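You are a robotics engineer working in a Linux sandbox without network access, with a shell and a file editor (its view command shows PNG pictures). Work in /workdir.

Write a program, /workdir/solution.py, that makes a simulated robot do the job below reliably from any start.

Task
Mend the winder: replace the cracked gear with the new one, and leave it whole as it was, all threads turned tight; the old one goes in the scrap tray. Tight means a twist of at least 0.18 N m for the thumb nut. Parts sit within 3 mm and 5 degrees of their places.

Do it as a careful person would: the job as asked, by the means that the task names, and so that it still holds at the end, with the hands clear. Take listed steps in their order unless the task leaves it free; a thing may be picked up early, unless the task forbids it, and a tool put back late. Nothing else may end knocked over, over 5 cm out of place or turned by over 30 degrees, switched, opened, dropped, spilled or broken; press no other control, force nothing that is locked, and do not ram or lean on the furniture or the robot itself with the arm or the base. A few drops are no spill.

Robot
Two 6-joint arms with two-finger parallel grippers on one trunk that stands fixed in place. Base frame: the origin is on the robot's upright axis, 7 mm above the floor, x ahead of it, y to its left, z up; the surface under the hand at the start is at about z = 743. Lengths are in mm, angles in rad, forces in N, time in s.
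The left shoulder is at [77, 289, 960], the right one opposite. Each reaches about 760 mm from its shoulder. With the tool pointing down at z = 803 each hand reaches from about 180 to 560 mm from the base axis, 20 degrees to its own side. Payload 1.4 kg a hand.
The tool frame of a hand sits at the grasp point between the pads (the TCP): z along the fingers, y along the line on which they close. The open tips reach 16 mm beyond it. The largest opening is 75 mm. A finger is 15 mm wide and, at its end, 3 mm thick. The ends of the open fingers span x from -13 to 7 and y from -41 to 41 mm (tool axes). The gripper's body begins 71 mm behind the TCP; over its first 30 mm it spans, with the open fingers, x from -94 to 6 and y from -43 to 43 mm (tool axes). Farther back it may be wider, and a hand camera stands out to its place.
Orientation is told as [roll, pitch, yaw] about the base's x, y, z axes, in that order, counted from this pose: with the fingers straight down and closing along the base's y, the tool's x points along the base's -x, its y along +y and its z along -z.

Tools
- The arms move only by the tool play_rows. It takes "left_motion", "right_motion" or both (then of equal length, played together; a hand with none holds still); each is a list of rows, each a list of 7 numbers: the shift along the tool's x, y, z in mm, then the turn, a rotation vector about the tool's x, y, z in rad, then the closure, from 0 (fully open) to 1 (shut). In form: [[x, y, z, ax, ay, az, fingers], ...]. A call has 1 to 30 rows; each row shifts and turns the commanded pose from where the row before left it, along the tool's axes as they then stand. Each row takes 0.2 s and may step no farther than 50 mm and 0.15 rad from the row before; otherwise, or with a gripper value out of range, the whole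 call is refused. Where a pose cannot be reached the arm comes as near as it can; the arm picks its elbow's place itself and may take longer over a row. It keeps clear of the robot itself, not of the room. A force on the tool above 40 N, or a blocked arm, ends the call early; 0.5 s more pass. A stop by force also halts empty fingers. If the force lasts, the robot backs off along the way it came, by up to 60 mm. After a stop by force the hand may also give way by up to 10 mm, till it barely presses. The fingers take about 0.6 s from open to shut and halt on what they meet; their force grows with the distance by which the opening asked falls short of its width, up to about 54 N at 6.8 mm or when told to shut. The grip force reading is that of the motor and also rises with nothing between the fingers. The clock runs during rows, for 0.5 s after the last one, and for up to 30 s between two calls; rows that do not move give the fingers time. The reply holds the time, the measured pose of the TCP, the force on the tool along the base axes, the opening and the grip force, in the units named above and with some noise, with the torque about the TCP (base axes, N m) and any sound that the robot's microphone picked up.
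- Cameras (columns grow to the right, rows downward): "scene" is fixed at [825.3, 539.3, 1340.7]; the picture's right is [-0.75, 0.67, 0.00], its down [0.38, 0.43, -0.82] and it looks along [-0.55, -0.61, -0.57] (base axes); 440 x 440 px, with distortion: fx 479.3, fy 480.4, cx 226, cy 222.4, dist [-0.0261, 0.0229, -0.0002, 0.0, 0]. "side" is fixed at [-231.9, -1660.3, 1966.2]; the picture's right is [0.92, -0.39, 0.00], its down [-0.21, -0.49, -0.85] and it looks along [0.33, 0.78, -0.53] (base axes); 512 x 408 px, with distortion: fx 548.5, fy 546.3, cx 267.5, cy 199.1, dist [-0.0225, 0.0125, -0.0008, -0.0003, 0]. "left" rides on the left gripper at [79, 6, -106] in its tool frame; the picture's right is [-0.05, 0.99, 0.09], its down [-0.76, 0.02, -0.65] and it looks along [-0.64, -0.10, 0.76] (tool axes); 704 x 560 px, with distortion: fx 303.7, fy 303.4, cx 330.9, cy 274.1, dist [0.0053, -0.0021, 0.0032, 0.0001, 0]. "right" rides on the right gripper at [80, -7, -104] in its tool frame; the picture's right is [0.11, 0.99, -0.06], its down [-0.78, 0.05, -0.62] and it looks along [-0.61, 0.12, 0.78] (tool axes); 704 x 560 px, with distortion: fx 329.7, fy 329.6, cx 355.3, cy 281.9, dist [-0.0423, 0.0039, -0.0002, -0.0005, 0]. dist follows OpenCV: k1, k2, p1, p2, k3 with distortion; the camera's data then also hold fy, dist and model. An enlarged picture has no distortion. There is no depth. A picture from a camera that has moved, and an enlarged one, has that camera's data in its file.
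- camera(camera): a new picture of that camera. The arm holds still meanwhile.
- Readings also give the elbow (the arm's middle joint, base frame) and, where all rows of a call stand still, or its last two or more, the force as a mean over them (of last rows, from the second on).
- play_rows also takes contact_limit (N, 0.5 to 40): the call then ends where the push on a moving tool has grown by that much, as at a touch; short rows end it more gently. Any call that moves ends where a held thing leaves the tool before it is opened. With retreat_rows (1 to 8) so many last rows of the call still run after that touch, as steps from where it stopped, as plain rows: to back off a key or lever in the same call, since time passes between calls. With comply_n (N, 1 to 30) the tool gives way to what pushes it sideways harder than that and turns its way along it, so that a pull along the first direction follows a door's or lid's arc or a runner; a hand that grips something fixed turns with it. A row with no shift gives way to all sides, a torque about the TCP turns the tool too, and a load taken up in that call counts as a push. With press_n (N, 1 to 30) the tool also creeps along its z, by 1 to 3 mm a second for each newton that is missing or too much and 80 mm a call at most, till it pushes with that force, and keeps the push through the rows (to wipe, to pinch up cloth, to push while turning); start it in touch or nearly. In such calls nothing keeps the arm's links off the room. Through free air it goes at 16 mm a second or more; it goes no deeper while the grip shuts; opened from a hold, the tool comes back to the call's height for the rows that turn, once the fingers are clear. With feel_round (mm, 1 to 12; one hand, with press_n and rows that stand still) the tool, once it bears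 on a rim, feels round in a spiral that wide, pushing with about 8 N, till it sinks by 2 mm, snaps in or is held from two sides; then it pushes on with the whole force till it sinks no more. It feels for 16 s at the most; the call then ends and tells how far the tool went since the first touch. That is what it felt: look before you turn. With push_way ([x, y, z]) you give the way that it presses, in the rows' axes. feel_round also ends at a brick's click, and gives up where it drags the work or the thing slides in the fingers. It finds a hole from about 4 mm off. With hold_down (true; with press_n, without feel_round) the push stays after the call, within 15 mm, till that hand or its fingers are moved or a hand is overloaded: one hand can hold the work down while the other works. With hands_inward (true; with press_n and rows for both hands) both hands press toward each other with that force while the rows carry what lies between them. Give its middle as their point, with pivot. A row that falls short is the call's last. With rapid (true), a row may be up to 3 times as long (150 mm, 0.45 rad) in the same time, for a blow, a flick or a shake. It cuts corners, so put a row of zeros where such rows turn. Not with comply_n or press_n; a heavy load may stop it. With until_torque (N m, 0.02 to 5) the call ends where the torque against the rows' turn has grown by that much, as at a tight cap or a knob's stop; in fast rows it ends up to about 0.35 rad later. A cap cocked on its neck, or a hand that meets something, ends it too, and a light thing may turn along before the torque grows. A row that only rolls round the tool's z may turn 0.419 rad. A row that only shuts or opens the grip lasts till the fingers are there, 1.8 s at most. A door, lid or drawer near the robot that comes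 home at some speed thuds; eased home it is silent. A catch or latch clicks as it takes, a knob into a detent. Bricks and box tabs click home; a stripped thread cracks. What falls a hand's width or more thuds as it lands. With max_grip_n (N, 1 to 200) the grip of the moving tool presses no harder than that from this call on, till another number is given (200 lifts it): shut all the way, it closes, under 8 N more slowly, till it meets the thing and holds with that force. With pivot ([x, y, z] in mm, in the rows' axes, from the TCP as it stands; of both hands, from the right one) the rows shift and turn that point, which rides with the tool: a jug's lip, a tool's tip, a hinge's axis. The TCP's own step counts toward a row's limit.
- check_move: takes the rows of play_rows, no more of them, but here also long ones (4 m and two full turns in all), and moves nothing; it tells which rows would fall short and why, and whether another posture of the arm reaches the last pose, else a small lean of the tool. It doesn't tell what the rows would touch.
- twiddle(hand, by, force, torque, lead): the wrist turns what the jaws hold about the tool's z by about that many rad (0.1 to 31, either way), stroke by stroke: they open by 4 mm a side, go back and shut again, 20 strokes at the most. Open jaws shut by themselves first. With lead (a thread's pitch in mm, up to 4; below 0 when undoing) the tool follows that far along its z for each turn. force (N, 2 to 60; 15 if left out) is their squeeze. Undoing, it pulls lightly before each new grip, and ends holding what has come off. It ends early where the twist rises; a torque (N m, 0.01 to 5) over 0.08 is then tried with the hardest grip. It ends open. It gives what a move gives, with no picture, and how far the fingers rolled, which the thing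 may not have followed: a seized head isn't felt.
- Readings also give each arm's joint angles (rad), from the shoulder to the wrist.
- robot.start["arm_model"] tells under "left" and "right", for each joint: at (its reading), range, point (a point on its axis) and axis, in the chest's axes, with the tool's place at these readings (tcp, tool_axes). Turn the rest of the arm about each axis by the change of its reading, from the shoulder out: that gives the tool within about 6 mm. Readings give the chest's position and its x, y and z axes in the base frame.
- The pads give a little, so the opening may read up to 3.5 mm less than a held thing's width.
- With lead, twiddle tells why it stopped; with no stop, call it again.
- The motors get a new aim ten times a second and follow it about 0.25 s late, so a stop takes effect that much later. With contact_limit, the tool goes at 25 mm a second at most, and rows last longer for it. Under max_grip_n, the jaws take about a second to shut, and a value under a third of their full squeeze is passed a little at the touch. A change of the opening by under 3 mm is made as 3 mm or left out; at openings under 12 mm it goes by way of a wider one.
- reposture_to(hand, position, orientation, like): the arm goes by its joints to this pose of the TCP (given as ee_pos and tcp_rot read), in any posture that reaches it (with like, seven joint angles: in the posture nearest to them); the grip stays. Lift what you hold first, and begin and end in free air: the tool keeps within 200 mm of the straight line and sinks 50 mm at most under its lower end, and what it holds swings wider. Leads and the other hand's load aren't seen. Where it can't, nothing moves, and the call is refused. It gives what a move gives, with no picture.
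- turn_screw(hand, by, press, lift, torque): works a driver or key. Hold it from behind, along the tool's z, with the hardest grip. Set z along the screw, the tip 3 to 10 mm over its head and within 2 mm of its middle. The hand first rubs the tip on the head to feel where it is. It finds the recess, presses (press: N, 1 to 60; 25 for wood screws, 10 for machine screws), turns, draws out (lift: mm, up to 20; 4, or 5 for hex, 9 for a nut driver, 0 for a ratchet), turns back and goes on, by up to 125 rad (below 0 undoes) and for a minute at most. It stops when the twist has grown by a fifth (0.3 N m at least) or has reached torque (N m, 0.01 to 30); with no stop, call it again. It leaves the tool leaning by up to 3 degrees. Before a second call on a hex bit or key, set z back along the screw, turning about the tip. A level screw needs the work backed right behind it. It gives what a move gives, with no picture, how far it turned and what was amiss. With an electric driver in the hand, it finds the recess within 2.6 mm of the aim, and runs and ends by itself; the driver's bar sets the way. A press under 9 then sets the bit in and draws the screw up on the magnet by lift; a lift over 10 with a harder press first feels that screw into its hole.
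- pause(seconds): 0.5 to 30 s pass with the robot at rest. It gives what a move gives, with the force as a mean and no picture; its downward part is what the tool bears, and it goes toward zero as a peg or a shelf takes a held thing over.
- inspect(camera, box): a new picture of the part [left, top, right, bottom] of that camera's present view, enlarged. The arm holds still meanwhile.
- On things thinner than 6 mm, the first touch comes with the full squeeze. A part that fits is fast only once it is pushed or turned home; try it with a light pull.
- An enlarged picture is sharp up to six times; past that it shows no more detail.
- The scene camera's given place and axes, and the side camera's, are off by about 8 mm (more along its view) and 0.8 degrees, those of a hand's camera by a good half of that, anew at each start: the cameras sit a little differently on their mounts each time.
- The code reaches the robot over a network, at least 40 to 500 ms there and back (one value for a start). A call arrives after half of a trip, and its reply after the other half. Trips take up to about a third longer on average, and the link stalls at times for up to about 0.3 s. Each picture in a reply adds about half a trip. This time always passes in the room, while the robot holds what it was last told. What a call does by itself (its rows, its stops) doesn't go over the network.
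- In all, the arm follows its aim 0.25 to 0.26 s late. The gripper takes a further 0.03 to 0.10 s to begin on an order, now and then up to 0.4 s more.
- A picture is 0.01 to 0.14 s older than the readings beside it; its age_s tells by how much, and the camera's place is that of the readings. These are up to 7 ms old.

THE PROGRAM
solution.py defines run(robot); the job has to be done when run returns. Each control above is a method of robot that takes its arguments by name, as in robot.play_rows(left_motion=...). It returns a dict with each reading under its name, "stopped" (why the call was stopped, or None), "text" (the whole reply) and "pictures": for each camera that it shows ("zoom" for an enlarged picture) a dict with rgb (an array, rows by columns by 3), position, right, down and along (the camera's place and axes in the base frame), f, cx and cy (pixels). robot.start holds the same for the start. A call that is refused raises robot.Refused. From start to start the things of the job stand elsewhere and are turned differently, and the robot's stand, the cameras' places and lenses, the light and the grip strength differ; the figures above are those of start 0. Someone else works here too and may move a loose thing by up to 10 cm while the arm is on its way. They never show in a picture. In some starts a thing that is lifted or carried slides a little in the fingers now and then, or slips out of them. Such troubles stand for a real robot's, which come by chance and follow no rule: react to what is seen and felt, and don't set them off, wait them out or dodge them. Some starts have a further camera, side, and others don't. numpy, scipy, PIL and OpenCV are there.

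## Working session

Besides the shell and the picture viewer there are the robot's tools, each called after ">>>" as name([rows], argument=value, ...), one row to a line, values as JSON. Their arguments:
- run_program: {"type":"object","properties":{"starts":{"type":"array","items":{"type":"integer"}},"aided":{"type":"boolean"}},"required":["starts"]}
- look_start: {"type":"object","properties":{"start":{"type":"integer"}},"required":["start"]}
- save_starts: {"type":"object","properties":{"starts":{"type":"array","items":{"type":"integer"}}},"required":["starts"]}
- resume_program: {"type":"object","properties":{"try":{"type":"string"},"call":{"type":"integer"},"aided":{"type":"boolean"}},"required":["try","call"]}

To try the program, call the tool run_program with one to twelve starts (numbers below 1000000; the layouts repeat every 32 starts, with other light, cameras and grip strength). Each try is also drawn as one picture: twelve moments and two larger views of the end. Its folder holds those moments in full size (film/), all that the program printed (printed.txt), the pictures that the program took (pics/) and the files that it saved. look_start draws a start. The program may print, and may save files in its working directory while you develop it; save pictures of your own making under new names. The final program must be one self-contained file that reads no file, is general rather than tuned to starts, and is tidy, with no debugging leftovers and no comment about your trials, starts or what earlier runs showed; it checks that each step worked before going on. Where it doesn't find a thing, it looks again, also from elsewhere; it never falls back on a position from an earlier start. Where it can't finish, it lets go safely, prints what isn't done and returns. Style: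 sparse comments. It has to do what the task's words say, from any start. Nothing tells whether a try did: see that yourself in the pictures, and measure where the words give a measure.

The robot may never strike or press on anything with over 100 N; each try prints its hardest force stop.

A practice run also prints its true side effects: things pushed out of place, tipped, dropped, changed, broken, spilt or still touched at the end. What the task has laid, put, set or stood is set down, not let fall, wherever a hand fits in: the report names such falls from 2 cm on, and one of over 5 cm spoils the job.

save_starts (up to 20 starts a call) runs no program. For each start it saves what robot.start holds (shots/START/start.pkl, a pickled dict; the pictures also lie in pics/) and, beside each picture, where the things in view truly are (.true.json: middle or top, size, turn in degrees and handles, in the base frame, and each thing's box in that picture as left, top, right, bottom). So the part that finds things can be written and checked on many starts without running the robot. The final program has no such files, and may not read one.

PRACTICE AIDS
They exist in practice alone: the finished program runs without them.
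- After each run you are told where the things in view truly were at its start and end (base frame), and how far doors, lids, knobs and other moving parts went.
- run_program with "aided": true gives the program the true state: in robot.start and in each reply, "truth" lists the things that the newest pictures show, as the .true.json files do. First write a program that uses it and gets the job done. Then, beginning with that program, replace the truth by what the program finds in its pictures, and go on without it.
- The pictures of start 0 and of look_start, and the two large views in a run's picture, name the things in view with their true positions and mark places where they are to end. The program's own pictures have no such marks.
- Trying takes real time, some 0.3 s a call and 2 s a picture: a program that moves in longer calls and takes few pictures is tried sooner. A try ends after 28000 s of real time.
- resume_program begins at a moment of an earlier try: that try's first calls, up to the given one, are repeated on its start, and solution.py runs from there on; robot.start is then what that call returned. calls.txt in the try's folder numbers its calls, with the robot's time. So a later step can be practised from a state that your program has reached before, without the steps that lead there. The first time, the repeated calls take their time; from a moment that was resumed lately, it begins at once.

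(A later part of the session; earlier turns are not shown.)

>>> run_program(starts=[1034,1035,1037,1038,1039,1040,1041,1042,1043,1045,1046,1048])

```text
start 1034: the program ran to its end; ended at 1653 s after 645 calls; force stops 0; side effects: none; picture: runs/046_start1034/film.png
truly, at the start (base frame, mm): wool winder base middle [389.0, -90.0, 794.0], turned -70.0 degrees; large gear middle [379.0, -64.0, 785.0], turned -70.0 degrees; new gear middle [552.0, -296.0, 765.0], turned -71.0 degrees; gear bridge middle [389.0, -90.0, 785.0], turned -70.0 degrees; crank middle [379.0, -64.0, 810.0], turned -70.0 degrees; winding cone middle [408.0, -141.0, 834.0], turned -70.0 degrees; thumb nut middle [353.0, 6.0, 799.0], turned -70.0 degrees; cracked gear middle [411.0, -140.0, 785.0], turned -70.0 degrees; scrap tray top [282.0, 138.0, 752.0], turned -53.0 degrees; scrap tray middle [282.0, 138.0, 762.0], turned -53.0 degrees; fabric swatch middle [361.0, 327.0, 749.0], its own corners [[267.0, 318.0, 749.0], [321.0, 247.0, 749.0], [451.0, 339.0, 749.0], [398.0, 409.0, 749.0]], 100% lying open; leaflet middle [596.0, -24.0, 881.0], turned -56.0 degrees; bobbin middle [516.0, 221.0, 758.0], turned -56.0 degrees; empty bobbin middle [490.0, 260.0, 758.0], turned -56.0 degrees; empty bobbin middle [463.0, 300.0, 758.0], turned -56.0 degrees; bobbin tray middle [507.0, 272.0, 754.0], turned -56.0 degrees
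truly, at the end (base frame, mm): wool winder base middle [389.0, -89.0, 794.0], turned -70.0 degrees; large gear middle [379.0, -64.0, 785.0], turned -70.0 degrees; new gear middle [408.0, -140.0, 785.0], turned -70.0 degrees; gear bridge middle [389.0, -89.0, 785.0], turned -70.0 degrees; crank middle [380.0, -64.0, 810.0], turned -70.0 degrees; winding cone middle [408.0, -141.0, 834.0], turned -70.0 degrees; thumb nut middle [354.0, 7.0, 799.0], turned 97.0 degrees; cracked gear middle [283.0, 140.0, 769.0], turned -8.0 degrees; scrap tray top [282.0, 138.0, 752.0], turned -53.0 degrees; fabric swatch middle [289.0, 435.0, 750.0], its own corners [[195.0, 439.0, 749.0], [237.0, 362.0, 750.0], [380.0, 432.0, 749.0], [338.0, 509.0, 749.0]], 100% lying open; fabric swatch middle [361.0, 327.0, 749.0], its own corners [[267.0, 318.0, 749.0], [321.0, 247.0, 749.0], [451.0, 339.0, 749.0], [398.0, 409.0, 749.0]], 100% lying open; thimble middle [440.0, 388.0, 759.0], turned -100.0 degrees; tailor chalk middle [422.0, 499.0, 752.0], turned 62.0 degrees; empty bobbin middle [463.0, 300.0, 758.0], turned -56.0 degrees; bobbin middle [497.0, 324.0, 758.0], turned -56.0 degrees; scrap tray middle [282.0, 138.0, 762.0], turned -53.0 degrees
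truly, parts that move: thread take-up lever slides from 0 (shut) to 34 (open) mm: 0 at the start, 0 to 0 on the way, 0 at the end; bobbin cover slides from 0 (shut) to 32 (open) mm: 0 at the start, 0 to 0 on the way, 0 at the end
The winder is mended and the cracked gear lies in the scrap tray.

start 1035: the program ran to its end; ended at 1820 s after 841 calls; force stops 0; side effects: none; picture: runs/046_start1035/film.png
truly, at the start (base frame, mm): wool winder base middle [455.0, 2.0, 798.0], turned -133.0 degrees; large gear middle [473.0, 21.0, 789.0], turned -133.0 degrees; new gear middle [346.0, -251.0, 769.0], turned -143.0 degrees; gear bridge middle [455.0, 2.0, 789.0], turned -133.0 degrees; crank middle [473.0, 21.0, 814.0], turned -133.0 degrees; winding cone middle [417.0, -39.0, 838.0], turned -133.0 degrees; thumb nut middle [524.0, 76.0, 803.0], turned -133.0 degrees; cracked gear middle [420.0, -41.0, 789.0], turned -133.0 degrees; scrap tray top [690.0, 136.0, 756.0], turned -145.0 degrees; leaflet middle [591.0, -211.0, 885.0], turned -131.0 degrees; stitch length dial middle [588.0, -374.0, 986.0], turned to 100.0 degrees (shut 0.0, open 200.0); felt pen middle [346.0, -422.0, 758.0], turned -53.0 degrees; stitch width dial middle [607.0, -394.0, 1022.0], turned to 0.0 degrees (shut 0.0, open 88.0); pen cap middle [297.0, -459.0, 759.0], turned -53.0 degrees; needle position dial middle [679.0, -310.0, 1022.0], turned to 24.0 degrees (shut 0.0, open 48.0); bobbin winder middle [620.0, -432.0, 1047.0], slid to 0.0 (shut 0.0, open 7.0)
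truly, at the end (base frame, mm): wool winder base middle [453.0, 3.0, 798.0], turned -132.0 degrees; large gear middle [471.0, 23.0, 789.0], turned -132.0 degrees; new gear middle [417.0, -38.0, 789.0], turned -132.0 degrees; gear bridge middle [453.0, 3.0, 789.0], turned -132.0 degrees; crank middle [471.0, 23.0, 814.0], turned -132.0 degrees; winding cone middle [418.0, -38.0, 838.0], turned -132.0 degrees; thumb nut middle [521.0, 79.0, 803.0], turned -84.0 degrees; cracked gear middle [663.0, 130.0, 773.0], turned -99.0 degrees; scrap tray top [690.0, 136.0, 756.0], turned -145.0 degrees; pen cap middle [297.0, -459.0, 760.0], turned -53.0 degrees; felt pen middle [346.0, -422.0, 758.0], turned -53.0 degrees; sewing pedal middle [282.0, -598.0, 789.0], turned to -0.0 degrees (shut 0.0, open 12.0); lint brush middle [427.0, -511.0, 756.0], turned -31.0 degrees; foot control middle [283.0, -598.0, 765.0], turned -131.0 degrees; stitch selector dial middle [567.0, -397.0, 906.0], turned to 60.0 degrees (shut 0.0, open 180.0); stitch length dial middle [588.0, -374.0, 986.0], turned to 100.0 degrees (shut 0.0, open 200.0)
truly, parts that move: stitch length dial turns from 0 (shut) to 200 (open) degrees: 100 at the start, 100 to 100 on the way, 100 at the end; stitch width dial turns from 0 (shut) to 88 (open) degrees: 0 at the start, 0 to 0 on the way, 0 at the end; needle position dial turns from 0 (shut) to 48 (open) degrees: 24 at the start, 24 to 24 on the way, 24 at the end; bobbin winder slides from 0 (shut) to 7 (open) mm: 0 at the start, 0 to 0 on the way, 0 at the end; sewing pedal turns from 0 (shut) to 12 (open) degrees: -0 at the start, -0 to -0 on the way, -0 at the end; power switch slides from 0 (shut) to 9 (open) mm: -0 at the start, -0 to -0 on the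 way, -0 at the end; handwheel turns from 0 (shut) to 360 (open) degrees: -0 at the start, -0 to -0 on the way, -0 at the end; bobbin cover slides from 0 (shut) to 32 (open) mm: 0 at the start, 0 to 0 on the way, 0 at the end
The winder is mended and the cracked gear lies in the scrap tray.

start 1037: the program ran to its end; ended at 1648 s after 688 calls; force stops 0; side effects: none; picture: runs/046_start1037/film.png
truly, at the start (base frame, mm): wool winder base middle [383.0, -115.0, 786.0], turned -73.0 degrees; large gear middle [375.0, -89.0, 777.0], turned -73.0 degrees; new gear middle [507.0, -309.0, 757.0], turned -61.0 degrees; gear bridge middle [383.0, -115.0, 777.0], turned -73.0 degrees; crank middle [374.0, -89.0, 802.0], turned -73.0 degrees; winding cone middle [399.0, -167.0, 826.0], turned -73.0 degrees; thumb nut middle [352.0, -18.0, 791.0], turned -73.0 degrees; cracked gear middle [402.0, -166.0, 777.0], turned -73.0 degrees; scrap tray top [275.0, 116.0, 744.0], turned -68.0 degrees; scrap tray middle [275.0, 116.0, 754.0], turned -68.0 degrees; leaflet middle [582.0, -19.0, 873.0], turned -58.0 degrees; thread take-up lever middle [618.0, 140.0, 1012.0], slid to 0.0 (shut 0.0, open 34.0); thread tension dial middle [657.0, 110.0, 1010.0], turned to 41.1 degrees (shut 0.0, open 110.0); empty bobbin middle [484.0, 268.0, 750.0], turned -58.0 degrees; fabric swatch middle [357.0, 339.0, 741.0], its own corners [[264.0, 332.0, 741.0], [315.0, 260.0, 741.0], [448.0, 348.0, 741.0], [397.0, 419.0, 741.0]], 100% lying open; empty bobbin middle [459.0, 309.0, 750.0], turned -58.0 degrees
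truly, at the end (base frame, mm): wool winder base middle [384.0, -114.0, 786.0], turned -74.0 degrees; large gear middle [376.0, -88.0, 777.0], turned -73.0 degrees; new gear middle [399.0, -167.0, 777.0], turned -74.0 degrees; gear bridge middle [384.0, -114.0, 777.0], turned -74.0 degrees; crank middle [375.0, -88.0, 802.0], turned -73.0 degrees; winding cone middle [399.0, -167.0, 826.0], turned -74.0 degrees; thumb nut middle [355.0, -16.0, 791.0], turned 12.0 degrees; cracked gear middle [275.0, 118.0, 761.0], turned -23.0 degrees; scrap tray top [275.0, 116.0, 744.0], turned -68.0 degrees; fabric swatch middle [288.0, 449.0, 742.0], its own corners [[195.0, 456.0, 741.0], [235.0, 377.0, 742.0], [379.0, 443.0, 741.0], [340.0, 521.0, 741.0]], 100% lying open; fabric swatch middle [357.0, 339.0, 741.0], its own corners [[264.0, 332.0, 741.0], [315.0, 260.0, 741.0], [448.0, 348.0, 741.0], [397.0, 419.0, 741.0]], 100% lying open; empty bobbin middle [459.0, 309.0, 750.0], turned -58.0 degrees; tailor chalk middle [421.0, 506.0, 744.0], turned 22.0 degrees; tailor chalk middle [325.0, 571.0, 744.0], turned -83.0 degrees; bobbin middle [494.0, 332.0, 750.0], turned -58.0 degrees; thimble middle [498.0, 441.0, 751.0], turned -64.0 degrees
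truly, parts that move: thread take-up lever slides from 0 (shut) to 34 (open) mm: 0 at the start, 0 to 0 on the way, 0 at the end; thread tension dial turns from 0 (shut) to 110 (open) degrees: 41.1 at the start, 41.1 to 41.1 on the way, 41.1 at the end; stitch selector dial turns from 0 (shut) to 180 (open) degrees: 60 at the start, 60 to 60 on the way, 60 at the end; needle position dial turns from 0 (shut) to 48 (open) degrees: 24 at the start, 24 to 24 on the way, 24 at the end; stitch width dial turns from 0 (shut) to 88 (open) degrees: 0 at the start, 0 to 0 on the way, 0 at the end; bobbin cover slides from 0 (shut) to 32 (open) mm: 0 at the start, 0 to 0 on the way, 0 at the end
The winder is mended and the cracked gear lies in the scrap tray.

start 1038: the program ran to its end; ended at 1471 s after 607 calls; force stops 0; side effects: none; picture: runs/046_start1038/film.png
truly, at the start (base frame, mm): wool winder base middle [473.0, -7.0, 803.0], turned -92.0 degrees; large gear middle [474.0, 20.0, 794.0], turned -92.0 degrees; new gear middle [539.0, -211.0, 774.0], turned -59.0 degrees; gear bridge middle [473.0, -7.0, 795.0], turned -92.0 degrees; crank middle [473.0, 20.0, 820.0], turned -92.0 degrees; winding cone middle [471.0, -62.0, 844.0], turned -92.0 degrees; thumb nut middle [476.0, 95.0, 809.0], turned -92.0 degrees; cracked gear middle [475.0, -62.0, 794.0], turned -92.0 degrees; scrap tray top [487.0, 280.0, 762.0], turned -86.0 degrees; scrap tray middle [487.0, 280.0, 772.0], turned -86.0 degrees
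truly, at the end (base frame, mm): wool winder base middle [473.0, -6.0, 803.0], turned -92.0 degrees; large gear middle [473.0, 21.0, 794.0], turned -92.0 degrees; new gear middle [472.0, -61.0, 794.0], turned -91.0 degrees; gear bridge middle [473.0, -6.0, 795.0], turned -92.0 degrees; crank middle [474.0, 21.0, 820.0], turned -92.0 degrees; winding cone middle [472.0, -61.0, 844.0], turned -91.0 degrees; thumb nut middle [475.0, 96.0, 809.0], turned 74.0 degrees; cracked gear middle [486.0, 280.0, 778.0], turned -41.0 degrees; scrap tray top [487.0, 280.0, 762.0], turned -86.0 degrees; scrap tray middle [487.0, 280.0, 772.0], turned -86.0 degrees; felt pen middle [652.0, -328.0, 764.0], turned 13.0 degrees; pen cap middle [666.0, -387.0, 765.0], turned 13.0 degrees
truly, parts that move: bobbin cover slides from 0 (shut) to 32 (open) mm: 0 at the start, 0 to 0 on the way, 0 at the end; thread tension dial turns from 0 (shut) to 110 (open) degrees: 41.1 at the start, 41.1 to 41.1 on the way, 41.1 at the end; stitch selector dial turns from 0 (shut) to 180 (open) degrees: 60 at the start, 60 to 60 on the way, 60 at the end; stitch length dial turns from 0 (shut) to 200 (open) degrees: 100 at the start, 100 to 100 on the way, 100 at the end; reverse lever slides from 0 (shut) to 20 (open) mm: -0 at the start, -0 to -0 on the way, -0 at the end; needle position dial turns from 0 (shut) to 48 (open) degrees: 24 at the start, 24 to 24 on the way, 24 at the end; sewing pedal turns from 0 (shut) to 12 (open) degrees: -0 at the start, -0 to -0 on the way, -0 at the end; accessory drawer slides from 0 (shut) to 95 (open) mm: 0 at the start, 0 to 0 on the way, 0 at the end
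The winder is mended and the cracked gear lies in the scrap tray.

start 1039: the program ran to its end; ended at 1247 s after 576 calls; force stops 0; side effects: none; picture: runs/046_start1039/film.png
truly, at the start (base frame, mm): wool winder base middle [426.0, -92.0, 796.0], turned -79.0 degrees; large gear middle [420.0, -65.0, 787.0], turned -79.0 degrees; new gear middle [542.0, -260.0, 767.0], turned -101.0 degrees; gear bridge middle [426.0, -92.0, 787.0], turned -79.0 degrees; crank middle [420.0, -65.0, 812.0], turned -79.0 degrees; winding cone middle [436.0, -146.0, 836.0], turned -79.0 degrees; thumb nut middle [406.0, 8.0, 801.0], turned -79.0 degrees; cracked gear middle [439.0, -145.0, 787.0], turned -79.0 degrees; scrap tray top [515.0, 231.0, 754.0], turned -77.0 degrees; scrap tray middle [515.0, 231.0, 764.0], turned -77.0 degrees; leaflet middle [658.0, -45.0, 883.0], turned -83.0 degrees
truly, at the end (base frame, mm): wool winder base middle [425.0, -91.0, 796.0], turned -79.0 degrees; large gear middle [420.0, -65.0, 787.0], turned -79.0 degrees; new gear middle [436.0, -145.0, 787.0], turned -79.0 degrees; gear bridge middle [425.0, -91.0, 787.0], turned -79.0 degrees; crank middle [420.0, -64.0, 812.0], turned -79.0 degrees; winding cone middle [436.0, -146.0, 836.0], turned -79.0 degrees; thumb nut middle [406.0, 9.0, 801.0], turned 35.0 degrees; cracked gear middle [518.0, 233.0, 771.0], turned -32.0 degrees; scrap tray top [515.0, 231.0, 754.0], turned -77.0 degrees; scrap tray middle [515.0, 231.0, 764.0], turned -77.0 degrees; fabric swatch middle [603.0, 375.0, 751.0], its own corners [[515.0, 407.0, 751.0], [532.0, 321.0, 751.0], [689.0, 344.0, 751.0], [672.0, 431.0, 751.0]], 100% lying open; fabric swatch middle [586.0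, 503.0, 752.0], its own corners [[504.0, 549.0, 751.0], [508.0, 461.0, 752.0], [667.0, 460.0, 751.0], [664.0, 547.0, 751.0]], 100% lying open; felt pen middle [620.0, -373.0, 756.0], turned 48.0 degrees; pen cap middle [665.0, -414.0, 757.0], turned 48.0 degrees
truly, parts that move: thread take-up lever slides from 0 (shut) to 34 (open) mm: 0 at the start, 0 to 0 on the way, 0 at the end; sewing pedal turns from 0 (shut) to 12 (open) degrees: -0 at the start, -0 to -0 on the way, -0 at the end; power switch slides from 0 (shut) to 9 (open) mm: -0 at the start, -0 to -0 on the way, -0 at the end; thread tension dial turns from 0 (shut) to 110 (open) degrees: 41.1 at the start, 41.1 to 41.1 on the way, 41.1 at the end; bobbin cover slides from 0 (shut) to 32 (open) mm: 0 at the start, 0 to 0 on the way, 0 at the end; needle bar guide slides from -4 (shut) to 4 (open) mm: 0 at the start, 0 to 0 on the way, 0 at the end
The winder is mended and the cracked gear lies in the scrap tray.

start 1040: the program ran to its end; ended at 1502 s after 655 calls; force stops 0; side effects: none; picture: runs/046_start1040/film.png
truly, at the start (base frame, mm): wool winder base middle [467.0, -44.0, 801.0], turned -51.0 degrees; large gear middle [450.0, -23.0, 792.0], turned -51.0 degrees; new gear middle [693.0, -201.0, 772.0], turned -41.0 degrees; gear bridge middle [467.0, -44.0, 793.0], turned -51.0 degrees; crank middle [449.0, -23.0, 818.0], turned -51.0 degrees; winding cone middle [501.0, -87.0, 842.0], turned -51.0 degrees; thumb nut middle [402.0, 35.0, 807.0], turned -51.0 degrees; cracked gear middle [504.0, -84.0, 792.0], turned -51.0 degrees; scrap tray top [283.0, 194.0, 760.0], turned -51.0 degrees; scrap tray middle [283.0, 194.0, 770.0], turned -51.0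 degrees; fabric swatch middle [381.0, 395.0, 756.0], its own corners [[291.0, 368.0, 756.0], [356.0, 309.0, 756.0], [468.0, 422.0, 756.0], [403.0, 481.0, 756.0]], 100% lying open; empty bobbin middle [520.0, 351.0, 765.0], turned -46.0 degrees; bobbin middle [553.0, 317.0, 765.0], turned -46.0 degrees; empty bobbin middle [486.0, 386.0, 765.0], turned -46.0 degrees; leaflet middle [675.0, 91.0, 888.0], turned -46.0 degrees
truly, at the end (base frame, mm): wool winder base middle [467.0, -43.0, 801.0], turned -51.0 degrees; large gear middle [449.0, -23.0, 792.0], turned -51.0 degrees; new gear middle [501.0, -86.0, 792.0], turned -48.0 degrees; gear bridge middle [467.0, -43.0, 793.0], turned -51.0 degrees; crank middle [449.0, -23.0, 818.0], turned -51.0 degrees; winding cone middle [502.0, -86.0, 842.0], turned -48.0 degrees; thumb nut middle [402.0, 36.0, 807.0], turned 125.0 degrees; cracked gear middle [285.0, 194.0, 776.0], turned -7.0 degrees; scrap tray top [283.0, 194.0, 760.0], turned -51.0 degrees; fabric swatch middle [381.0, 395.0, 756.0], its own corners [[291.0, 368.0, 756.0], [356.0, 309.0, 756.0], [468.0, 422.0, 756.0], [403.0, 481.0, 756.0]], 100% lying open; fabric swatch middle [291.0, 488.0, 757.0], its own corners [[198.0, 476.0, 757.0], [253.0, 407.0, 758.0], [381.0, 501.0, 756.0], [327.0, 569.0, 756.0]], 100% lying open; scrap tray middle [283.0, 194.0, 770.0], turned -51.0 degrees; empty bobbin middle [486.0, 386.0, 765.0], turned -46.0 degrees; bobbin middle [516.0, 416.0, 765.0], turned -46.0 degrees; empty bobbin middle [520.0, 351.0, 765.0], turned -46.0 degrees; bobbin tray middle [535.0, 366.0, 762.0], turned -46.0 degrees
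truly, parts that move: stitch selector dial turns from 0 (shut) to 180 (open) degrees: 60 at the start, 60 to 60 on the way, 60 at the end
The winder is mended and the cracked gear lies in the scrap tray.

start 1041: the program ran to its end; ended at 16 s after 7 calls; force stops 0; side effects: none; picture: runs/046_start1041/film.png
truly, at the start (base frame, mm): wool winder base middle [442.0, -159.0, 803.0], turned -79.0 degrees; large gear middle [437.0, -132.0, 794.0], turned -79.0 degrees; new gear middle [498.0, -346.0, 774.0], turned -39.0 degrees; gear bridge middle [442.0, -159.0, 794.0], turned -79.0 degrees; crank middle [437.0, -132.0, 819.0], turned -79.0 degrees; winding cone middle [453.0, -212.0, 843.0], turned -79.0 degrees; thumb nut middle [422.0, -59.0, 808.0], turned -79.0 degrees; cracked gear middle [456.0, -212.0, 794.0], turned -79.0 degrees; scrap tray top [393.0, 134.0, 761.0], turned -68.0 degrees; scrap tray middle [393.0, 134.0, 771.0], turned -68.0 degrees; leaflet middle [633.0, -141.0, 890.0], turned -78.0 degrees; pen cap middle [570.0, -479.0, 764.0], turned -57.0 degrees; fabric swatch middle [542.0, 272.0, 758.0], its own corners [[451.0, 297.0, 758.0], [475.0, 212.0, 758.0], [630.0, 249.0, 758.0], [606.0, 334.0, 758.0]], 100% lying open; felt pen middle [622.0, -445.0, 763.0], turned -57.0 degrees
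truly, at the end (base frame, mm): wool winder base middle [442.0, -159.0, 803.0], turned -79.0 degrees; large gear middle [437.0, -132.0, 794.0], turned -79.0 degrees; new gear middle [498.0, -346.0, 774.0], turned -39.0 degrees; gear bridge middle [442.0, -159.0, 794.0], turned -79.0 degrees; crank middle [437.0, -132.0, 819.0], turned -79.0 degrees; winding cone middle [453.0, -212.0, 843.0], turned -79.0 degrees; thumb nut middle [422.0, -59.0, 808.0], turned -79.0 degrees; cracked gear middle [456.0, -212.0, 794.0], turned -79.0 degrees; scrap tray top [393.0, 134.0, 761.0], turned -68.0 degrees; fabric swatch middle [514.0, 398.0, 759.0], its own corners [[428.0, 437.0, 758.0], [439.0, 349.0, 759.0], [597.0, 362.0, 758.0], [587.0, 449.0, 758.0]], 100% lying open; scrap tray middle [393.0, 134.0, 771.0], turned -68.0 degrees; fabric swatch middle [542.0, 272.0, 758.0], its own corners [[451.0, 297.0, 758.0], [475.0, 212.0, 758.0], [630.0, 249.0, 758.0], [606.0, 334.0, 758.0]], 100% lying open; pen cap middle [570.0, -479.0, 764.0], turned -57.0 degrees; ruler middle [546.0, 601.0, 759.0], turned 13.0 degrees; felt pen middle [622.0, -445.0, 763.0], turned -57.0 degrees; leaflet middle [633.0, -141.0, 890.0], turned -78.0 degrees
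Stopped because the right camera doesn't show the fingers. Not done: find the winder, fetch the new gear, take off the cone, take off the crank, take off the thumb nut, take off the bridge, put the cracked gear in the scrap tray, fit the new gear, put back the bridge, screw on the thumb nut, put back the crank, put back the cone, check the work.

start 1042: the program ran to its end; ended at 1431 s after 640 calls; force stops 0; side effects: none; picture: runs/046_start1042/film.png
truly, at the start (base frame, mm): wool winder base middle [484.0, -30.0, 801.0], turned -91.0 degrees; large gear middle [485.0, -3.0, 792.0], turned -91.0 degrees; new gear middle [471.0, -240.0, 772.0], turned -150.0 degrees; gear bridge middle [484.0, -30.0, 793.0], turned -91.0 degrees; crank middle [484.0, -3.0, 818.0], turned -91.0 degrees; winding cone middle [483.0, -85.0, 842.0], turned -91.0 degrees; thumb nut middle [486.0, 72.0, 807.0], turned -91.0 degrees; cracked gear middle [487.0, -85.0, 792.0], turned -91.0 degrees; scrap tray top [552.0, 233.0, 760.0], turned -82.0 degrees; scrap tray middle [552.0, 233.0, 770.0], turned -82.0 degrees; leaflet middle [684.0, -107.0, 888.0], turned -102.0 degrees
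truly, at the end (base frame, mm): wool winder base middle [484.0, -30.0, 801.0], turned -91.0 degrees; large gear middle [485.0, -2.0, 792.0], turned -91.0 degrees; new gear middle [484.0, -84.0, 792.0], turned -91.0 degrees; gear bridge middle [484.0, -29.0, 793.0], turned -91.0 degrees; crank middle [485.0, -2.0, 818.0], turned -91.0 degrees; winding cone middle [484.0, -85.0, 842.0], turned -91.0 degrees; thumb nut middle [486.0, 72.0, 807.0], turned 65.0 degrees; cracked gear middle [551.0, 233.0, 776.0], turned -38.0 degrees; scrap tray top [552.0, 233.0, 760.0], turned -82.0 degrees; pen cap middle [531.0, -458.0, 763.0], turned -60.0 degrees; scrap tray middle [552.0, 233.0, 770.0], turned -82.0 degrees; felt pen middle [584.0, -428.0, 762.0], turned -60.0 degrees; sewing pedal middle [603.0, -596.0, 793.0], turned to -0.0 degrees (shut 0.0, open 12.0); foot control middle [604.0, -596.0, 769.0], turned -102.0 degrees
truly, parts that move: sewing pedal turns from 0 (shut) to 12 (open) degrees: -0 at the start, -0 to -0 on the way, -0 at the end; stitch length dial turns from 0 (shut) to 200 (open) degrees: 100 at the start, 100 to 100 on the way, 100 at the end; stitch width dial turns from 0 (shut) to 88 (open) degrees: 0 at the start, 0 to 0 on the way, 0 at the end; needle position dial turns from 0 (shut) to 48 (open) degrees: 24 at the start, 24 to 24 on the way, 24 at the end; power switch slides from 0 (shut) to 9 (open) mm: -0 at the start, -0 to -0 on the way, -0 at the end; thread tension dial turns from 0 (shut) to 110 (open) degrees: 41.1 at the start, 41.1 to 41.1 on the way, 41.1 at the end
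The winder is mended and the cracked gear lies in the scrap tray.

start 1043: the program ran to its end; ended at 1515 s after 648 calls; force stops 0; side effects: none; picture: runs/046_start1043/film.png
truly, at the start (base frame, mm): wool winder base middle [473.0, -168.0, 801.0], turned -54.0 degrees; large gear middle [457.0, -146.0, 792.0], turned -54.0 degrees; new gear middle [614.0, -309.0, 772.0], turned -43.0 degrees; gear bridge middle [473.0, -168.0, 792.0], turned -54.0 degrees; crank middle [457.0, -146.0, 817.0], turned -54.0 degrees; winding cone middle [505.0, -212.0, 841.0], turned -54.0 degrees; thumb nut middle [413.0, -85.0, 806.0], turned -54.0 degrees; cracked gear middle [507.0, -210.0, 792.0], turned -54.0 degrees; scrap tray top [301.0, 84.0, 759.0], turned -45.0 degrees; scrap tray middle [301.0, 84.0, 769.0], turned -45.0 degrees; fabric swatch middle [391.0, 279.0, 756.0], its own corners [[298.0, 265.0, 756.0], [355.0, 197.0, 756.0], [481.0, 295.0, 756.0], [424.0, 362.0, 756.0]], 100% lying open; empty bobbin middle [523.0, 218.0, 765.0], turned -54.0 degrees; empty bobbin middle [494.0, 257.0, 765.0], turned -54.0 degrees; bobbin middle [551.0, 180.0, 765.0], turned -54.0 degrees; bobbin tray middle [540.0, 231.0, 761.0], turned -54.0 degrees; leaflet middle [642.0, -60.0, 888.0], turned -54.0 degrees
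truly, at the end (base frame, mm): wool winder base middle [471.0, -168.0, 801.0], turned -54.0 degrees; large gear middle [455.0, -146.0, 792.0], turned -54.0 degrees; new gear middle [503.0, -212.0, 792.0], turned -54.0 degrees; gear bridge middle [471.0, -168.0, 792.0], turned -54.0 degrees; crank middle [455.0, -146.0, 818.0], turned -54.0 degrees; winding cone middle [503.0, -212.0, 841.0], turned -54.0 degrees; thumb nut middle [411.0, -86.0, 806.0], turned 60.0 degrees; cracked gear middle [306.0, 89.0, 776.0], turned 3.0 degrees; scrap tray top [301.0, 84.0, 759.0], turned -45.0 degrees; fabric swatch middle [313.0, 383.0, 757.0], its own corners [[220.0, 383.0, 756.0], [265.0, 308.0, 758.0], [404.0, 385.0, 756.0], [359.0, 459.0, 756.0]], 100% lying open; fabric swatch middle [391.0, 279.0, 756.0], its own corners [[298.0, 265.0, 756.0], [355.0, 197.0, 756.0], [481.0, 295.0, 756.0], [424.0, 362.0, 756.0]], 100% lying open; empty bobbin middle [494.0, 257.0, 765.0], turned -54.0 degrees; bobbin middle [527.0, 282.0, 765.0], turned -54.0 degrees; empty bobbin middle [523.0, 218.0, 765.0], turned -54.0 degrees; scrap tray middle [301.0, 84.0, 769.0], turned -45.0 degrees; bobbin tray middle [540.0, 231.0, 761.0], turned -54.0 degrees
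truly, parts that move: bobbin cover slides from 0 (shut) to 32 (open) mm: 0 at the start, 0 to 0 on the way, 0 at the end; stitch length dial turns from 0 (shut) to 200 (open) degrees: 100 at the start, 100 to 100 on the way, 100 at the end; thread tension dial turns from 0 (shut) to 110 (open) degrees: 41.1 at the start, 41.1 to 41.1 on the way, 41.1 at the end
The winder is mended and the cracked gear lies in the scrap tray.

start 1045: the program ran to its end; ended at 1315 s after 599 calls; force stops 0; side effects: none; picture: runs/046_start1045/film.png
truly, at the start (base frame, mm): wool winder base middle [437.0, -20.0, 795.0], turned -45.0 degrees; large gear middle [418.0, -1.0, 786.0], turned -45.0 degrees; new gear middle [574.0, -112.0, 766.0], turned -70.0 degrees; gear bridge middle [437.0, -20.0, 787.0], turned -45.0 degrees; crank middle [417.0, -1.0, 812.0], turned -45.0 degrees; winding cone middle [476.0, -58.0, 836.0], turned -45.0 degrees; thumb nut middle [364.0, 52.0, 801.0], turned -45.0 degrees; cracked gear middle [478.0, -56.0, 786.0], turned -45.0 degrees; scrap tray top [267.0, 277.0, 754.0], turned -53.0 degrees; scrap tray middle [267.0, 277.0, 764.0], turned -53.0 degrees; leaflet middle [588.0, 156.0, 883.0], turned -47.0 degrees; thread take-up lever middle [592.0, 319.0, 1022.0], slid to 0.0 (shut 0.0, open 34.0); thread tension dial middle [636.0, 297.0, 1020.0], turned to 41.1 degrees (shut 0.0, open 110.0); bobbin middle [468.0, 384.0, 760.0], turned -47.0 degrees; empty bobbin middle [436.0, 419.0, 760.0], turned -47.0 degrees; bobbin cover middle [598.0, 311.0, 822.0], slid to 0.0 (shut 0.0, open 32.0)
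truly, at the end (base frame, mm): wool winder base middle [437.0, -19.0, 795.0], turned -45.0 degrees; large gear middle [418.0, 0.0, 786.0], turned -45.0 degrees; new gear middle [475.0, -58.0, 786.0], turned -46.0 degrees; gear bridge middle [436.0, -19.0, 787.0], turned -45.0 degrees; crank middle [417.0, 0.0, 812.0], turned -45.0 degrees; winding cone middle [476.0, -58.0, 836.0], turned -46.0 degrees; thumb nut middle [365.0, 54.0, 801.0], turned 79.0 degrees; scrap tray top [267.0, 277.0, 754.0], turned -53.0 degrees; fabric swatch middle [297.0, 463.0, 750.0], its own corners [[207.0, 438.0, 750.0], [272.0, 378.0, 750.0], [385.0, 489.0, 750.0], [320.0, 550.0, 750.0]], 100% lying open; scrap tray middle [267.0, 277.0, 764.0], turned -53.0 degrees; empty bobbin middle [403.0, 454.0, 760.0], turned -47.0 degrees; empty bobbin middle [436.0, 419.0, 760.0], turned -47.0 degrees; bobbin middle [433.0, 483.0, 760.0], turned -47.0 degrees; bobbin tray middle [451.0, 433.0, 756.0], turned -47.0 degrees; bobbin middle [468.0, 384.0, 760.0], turned -47.0 degrees; fabric swatch middle [208.0, 557.0, 751.0], its own corners [[115.0, 546.0, 751.0], [169.0, 477.0, 752.0], [298.0, 570.0, 751.0], [245.0, 638.0, 751.0]], 100% lying open
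truly, parts that move: thread take-up lever slides from 0 (shut) to 34 (open) mm: 0 at the start, 0 to 0 on the way, 0 at the end; thread tension dial turns from 0 (shut) to 110 (open) degrees: 41.1 at the start, 41.1 to 41.1 on the way, 41.1 at the end; bobbin cover slides from 0 (shut) to 32 (open) mm: 0 at the start, 0 to 0 on the way, 0 at the end; stitch length dial turns from 0 (shut) to 200 (open) degrees: 100 at the start, 100 to 100 on the way, 100 at the end; needle position dial turns from 0 (shut) to 48 (open) degrees: 24 at the start, 24 to 24 on the way, 24 at the end
The winder is mended and the cracked gear lies in the scrap tray.

start 1046: the program ran to its end; ended at 1573 s after 620 calls; force stops 0; side effects: none; picture: runs/046_start1046/film.png
truly, at the start (base frame, mm): wool winder base middle [485.0, -78.0, 804.0], turned -55.0 degrees; large gear middle [469.0, -56.0, 795.0], turned -55.0 degrees; new gear middle [651.0, -258.0, 775.0], turned -43.0 degrees; gear bridge middle [485.0, -78.0, 796.0], turned -55.0 degrees; crank middle [469.0, -56.0, 821.0], turned -55.0 degrees; winding cone middle [516.0, -122.0, 845.0], turned -55.0 degrees; thumb nut middle [425.0, 6.0, 810.0], turned -55.0 degrees; cracked gear middle [519.0, -120.0, 795.0], turned -55.0 degrees; scrap tray top [323.0, 138.0, 763.0], turned -42.0 degrees; scrap tray middle [323.0, 138.0, 773.0], turned -42.0 degrees; fabric swatch middle [438.0, 341.0, 759.0], its own corners [[345.0, 329.0, 759.0], [400.0, 260.0, 759.0], [528.0, 355.0, 759.0], [473.0, 424.0, 759.0]], 100% lying open
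truly, at the end (base frame, mm): wool winder base middle [484.0, -77.0, 804.0], turned -55.0 degrees; large gear middle [469.0, -55.0, 795.0], turned -55.0 degrees; new gear middle [516.0, -121.0, 795.0], turned -55.0 degrees; gear bridge middle [484.0, -77.0, 796.0], turned -55.0 degrees; crank middle [469.0, -55.0, 821.0], turned -55.0 degrees; winding cone middle [515.0, -121.0, 845.0], turned -55.0 degrees; thumb nut middle [425.0, 7.0, 810.0], turned 58.0 degrees; cracked gear middle [322.0, 139.0, 779.0], turned 3.0 degrees; scrap tray top [323.0, 138.0, 763.0], turned -42.0 degrees; fabric swatch middle [363.0, 447.0, 760.0], its own corners [[269.0, 449.0, 760.0], [313.0, 373.0, 761.0], [454.0, 447.0, 759.0], [410.0, 522.0, 759.0]], 100% lying open; fabric swatch middle [438.0, 341.0, 759.0], its own corners [[345.0, 329.0, 759.0], [400.0, 260.0, 759.0], [528.0, 355.0, 759.0], [473.0, 424.0, 759.0]], 100% lying open; scrap tray middle [323.0, 138.0, 773.0], turned -42.0 degrees; tailor chalk middle [482.0, 489.0, 762.0], turned 68.0 degrees; thimble middle [519.0, 425.0, 769.0], turned -108.0 degrees; empty bobbin middle [541.0, 317.0, 768.0], turned -55.0 degrees; tailor chalk middle [372.0, 628.0, 762.0], turned -69.0 degrees
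truly, parts that move: thread take-up lever slides from 0 (shut) to 34 (open) mm: 0 at the start, 0 to 0 on the way, 0 at the end; bobbin cover slides from 0 (shut) to 32 (open) mm: 0 at the start, 0 to 0 on the way, 0 at the end; thread tension dial turns from 0 (shut) to 110 (open) degrees: 41.1 at the start, 41.1 to 41.1 on the way, 41.1 at the end; stitch length dial turns from 0 (shut) to 200 (open) degrees: 100 at the start, 100 to 100 on the way, 100 at the end
The winder is mended and the cracked gear lies in the scrap tray.

start 1048: the program ran to its end; ended at 1394 s after 644 calls; force stops 0; side effects: none; picture: runs/046_start1048/film.png
truly, at the start (base frame, mm): wool winder base middle [396.0, -40.0, 802.0], turned -57.0 degrees; large gear middle [381.0, -18.0, 793.0], turned -57.0 degrees; new gear middle [545.0, -231.0, 773.0], turned -69.0 degrees; gear bridge middle [396.0, -40.0, 794.0], turned -57.0 degrees; crank middle [381.0, -18.0, 819.0], turned -57.0 degrees; winding cone middle [426.0, -86.0, 843.0], turned -57.0 degrees; thumb nut middle [340.0, 45.0, 808.0], turned -57.0 degrees; cracked gear middle [429.0, -84.0, 793.0], turned -57.0 degrees; scrap tray top [295.0, 243.0, 761.0], turned -66.0 degrees; scrap tray middle [295.0, 243.0, 771.0], turned -66.0 degrees; leaflet middle [621.0, 66.0, 889.0], turned -56.0 degrees; bobbin middle [539.0, 310.0, 767.0], turned -56.0 degrees; fabric swatch middle [383.0, 415.0, 757.0], its own corners [[290.0, 405.0, 757.0], [344.0, 335.0, 757.0], [474.0, 427.0, 757.0], [419.0, 497.0, 757.0]], 100% lying open; empty bobbin middle [512.0, 349.0, 767.0], turned -56.0 degrees; empty bobbin middle [485.0, 389.0, 767.0], turned -56.0 degrees
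truly, at the end (base frame, mm): wool winder base middle [395.0, -40.0, 802.0], turned -57.0 degrees; large gear middle [380.0, -17.0, 793.0], turned -55.0 degrees; new gear middle [426.0, -86.0, 793.0], turned -57.0 degrees; gear bridge middle [395.0, -40.0, 794.0], turned -57.0 degrees; crank middle [380.0, -17.0, 819.0], turned -55.0 degrees; winding cone middle [426.0, -86.0, 843.0], turned -57.0 degrees; thumb nut middle [339.0, 45.0, 808.0], turned 60.0 degrees; cracked gear middle [298.0, 246.0, 777.0], turned -66.0 degrees; scrap tray top [295.0, 243.0, 761.0], turned -66.0 degrees; fabric swatch middle [383.0, 415.0, 757.0], its own corners [[290.0, 405.0, 757.0], [344.0, 335.0, 757.0], [474.0, 427.0, 757.0], [419.0, 497.0, 757.0]], 100% lying open; scrap tray middle [295.0, 243.0, 771.0], turned -66.0 degrees; fabric swatch middle [310.0, 522.0, 758.0], its own corners [[216.0, 526.0, 758.0], [259.0, 449.0, 759.0], [401.0, 520.0, 757.0], [359.0, 597.0, 757.0]], 100% lying open; empty bobbin middle [485.0, 389.0, 767.0], turned -56.0 degrees; thimble middle [436.0, 527.0, 767.0], turned -36.0 degrees; empty bobbin middle [512.0, 349.0, 767.0], turned -56.0 degrees; bobbin middle [520.0, 413.0, 767.0], turned -56.0 degrees
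The winder is mended and the cracked gear lies in the scrap tray.
```

```bash
cd /workdir && ls runs/046_start1041 runs/046_start1041/pics && cat runs/046_start1041/printed.txt | head && cat runs/046_start1041/calls.txt | cut -c1-200 | head -20 && grep -n "check_mount" -r src
```

```text
runs/046_start1041:
calls.txt
film
film.png
pics
printed.txt
solution.py

runs/046_start1041/pics:
000_left.json
000_left.png
000_right.json
000_right.png
000_scene.json
000_scene.png
000_side.json
000_side.png
002_zoom.json
002_zoom.png
005_zoom.json
005_zoom.png
Stopped because the right camera doesn't show the fingers. Not done: find the winder, fetch the new gear, take off the cone, take off the crank, take off the thumb nut, take off the bridge, put the cracked gear in the scrap tray, fit the new gear, put back the bridge, screw on the thumb nut, put back the crank, put back the cone, check the work.
1 1.5 s play_rows
2 1.6 s inspect
3 3.2 s play_rows
4 4.7 s play_rows
5 4.8 s inspect
6 11.7 s play_rows
7 15.6 s play_rows
src/sight.py:73:    def check_mount(self, hand):
src/search.py:291:            self.check_mount(hand)
```

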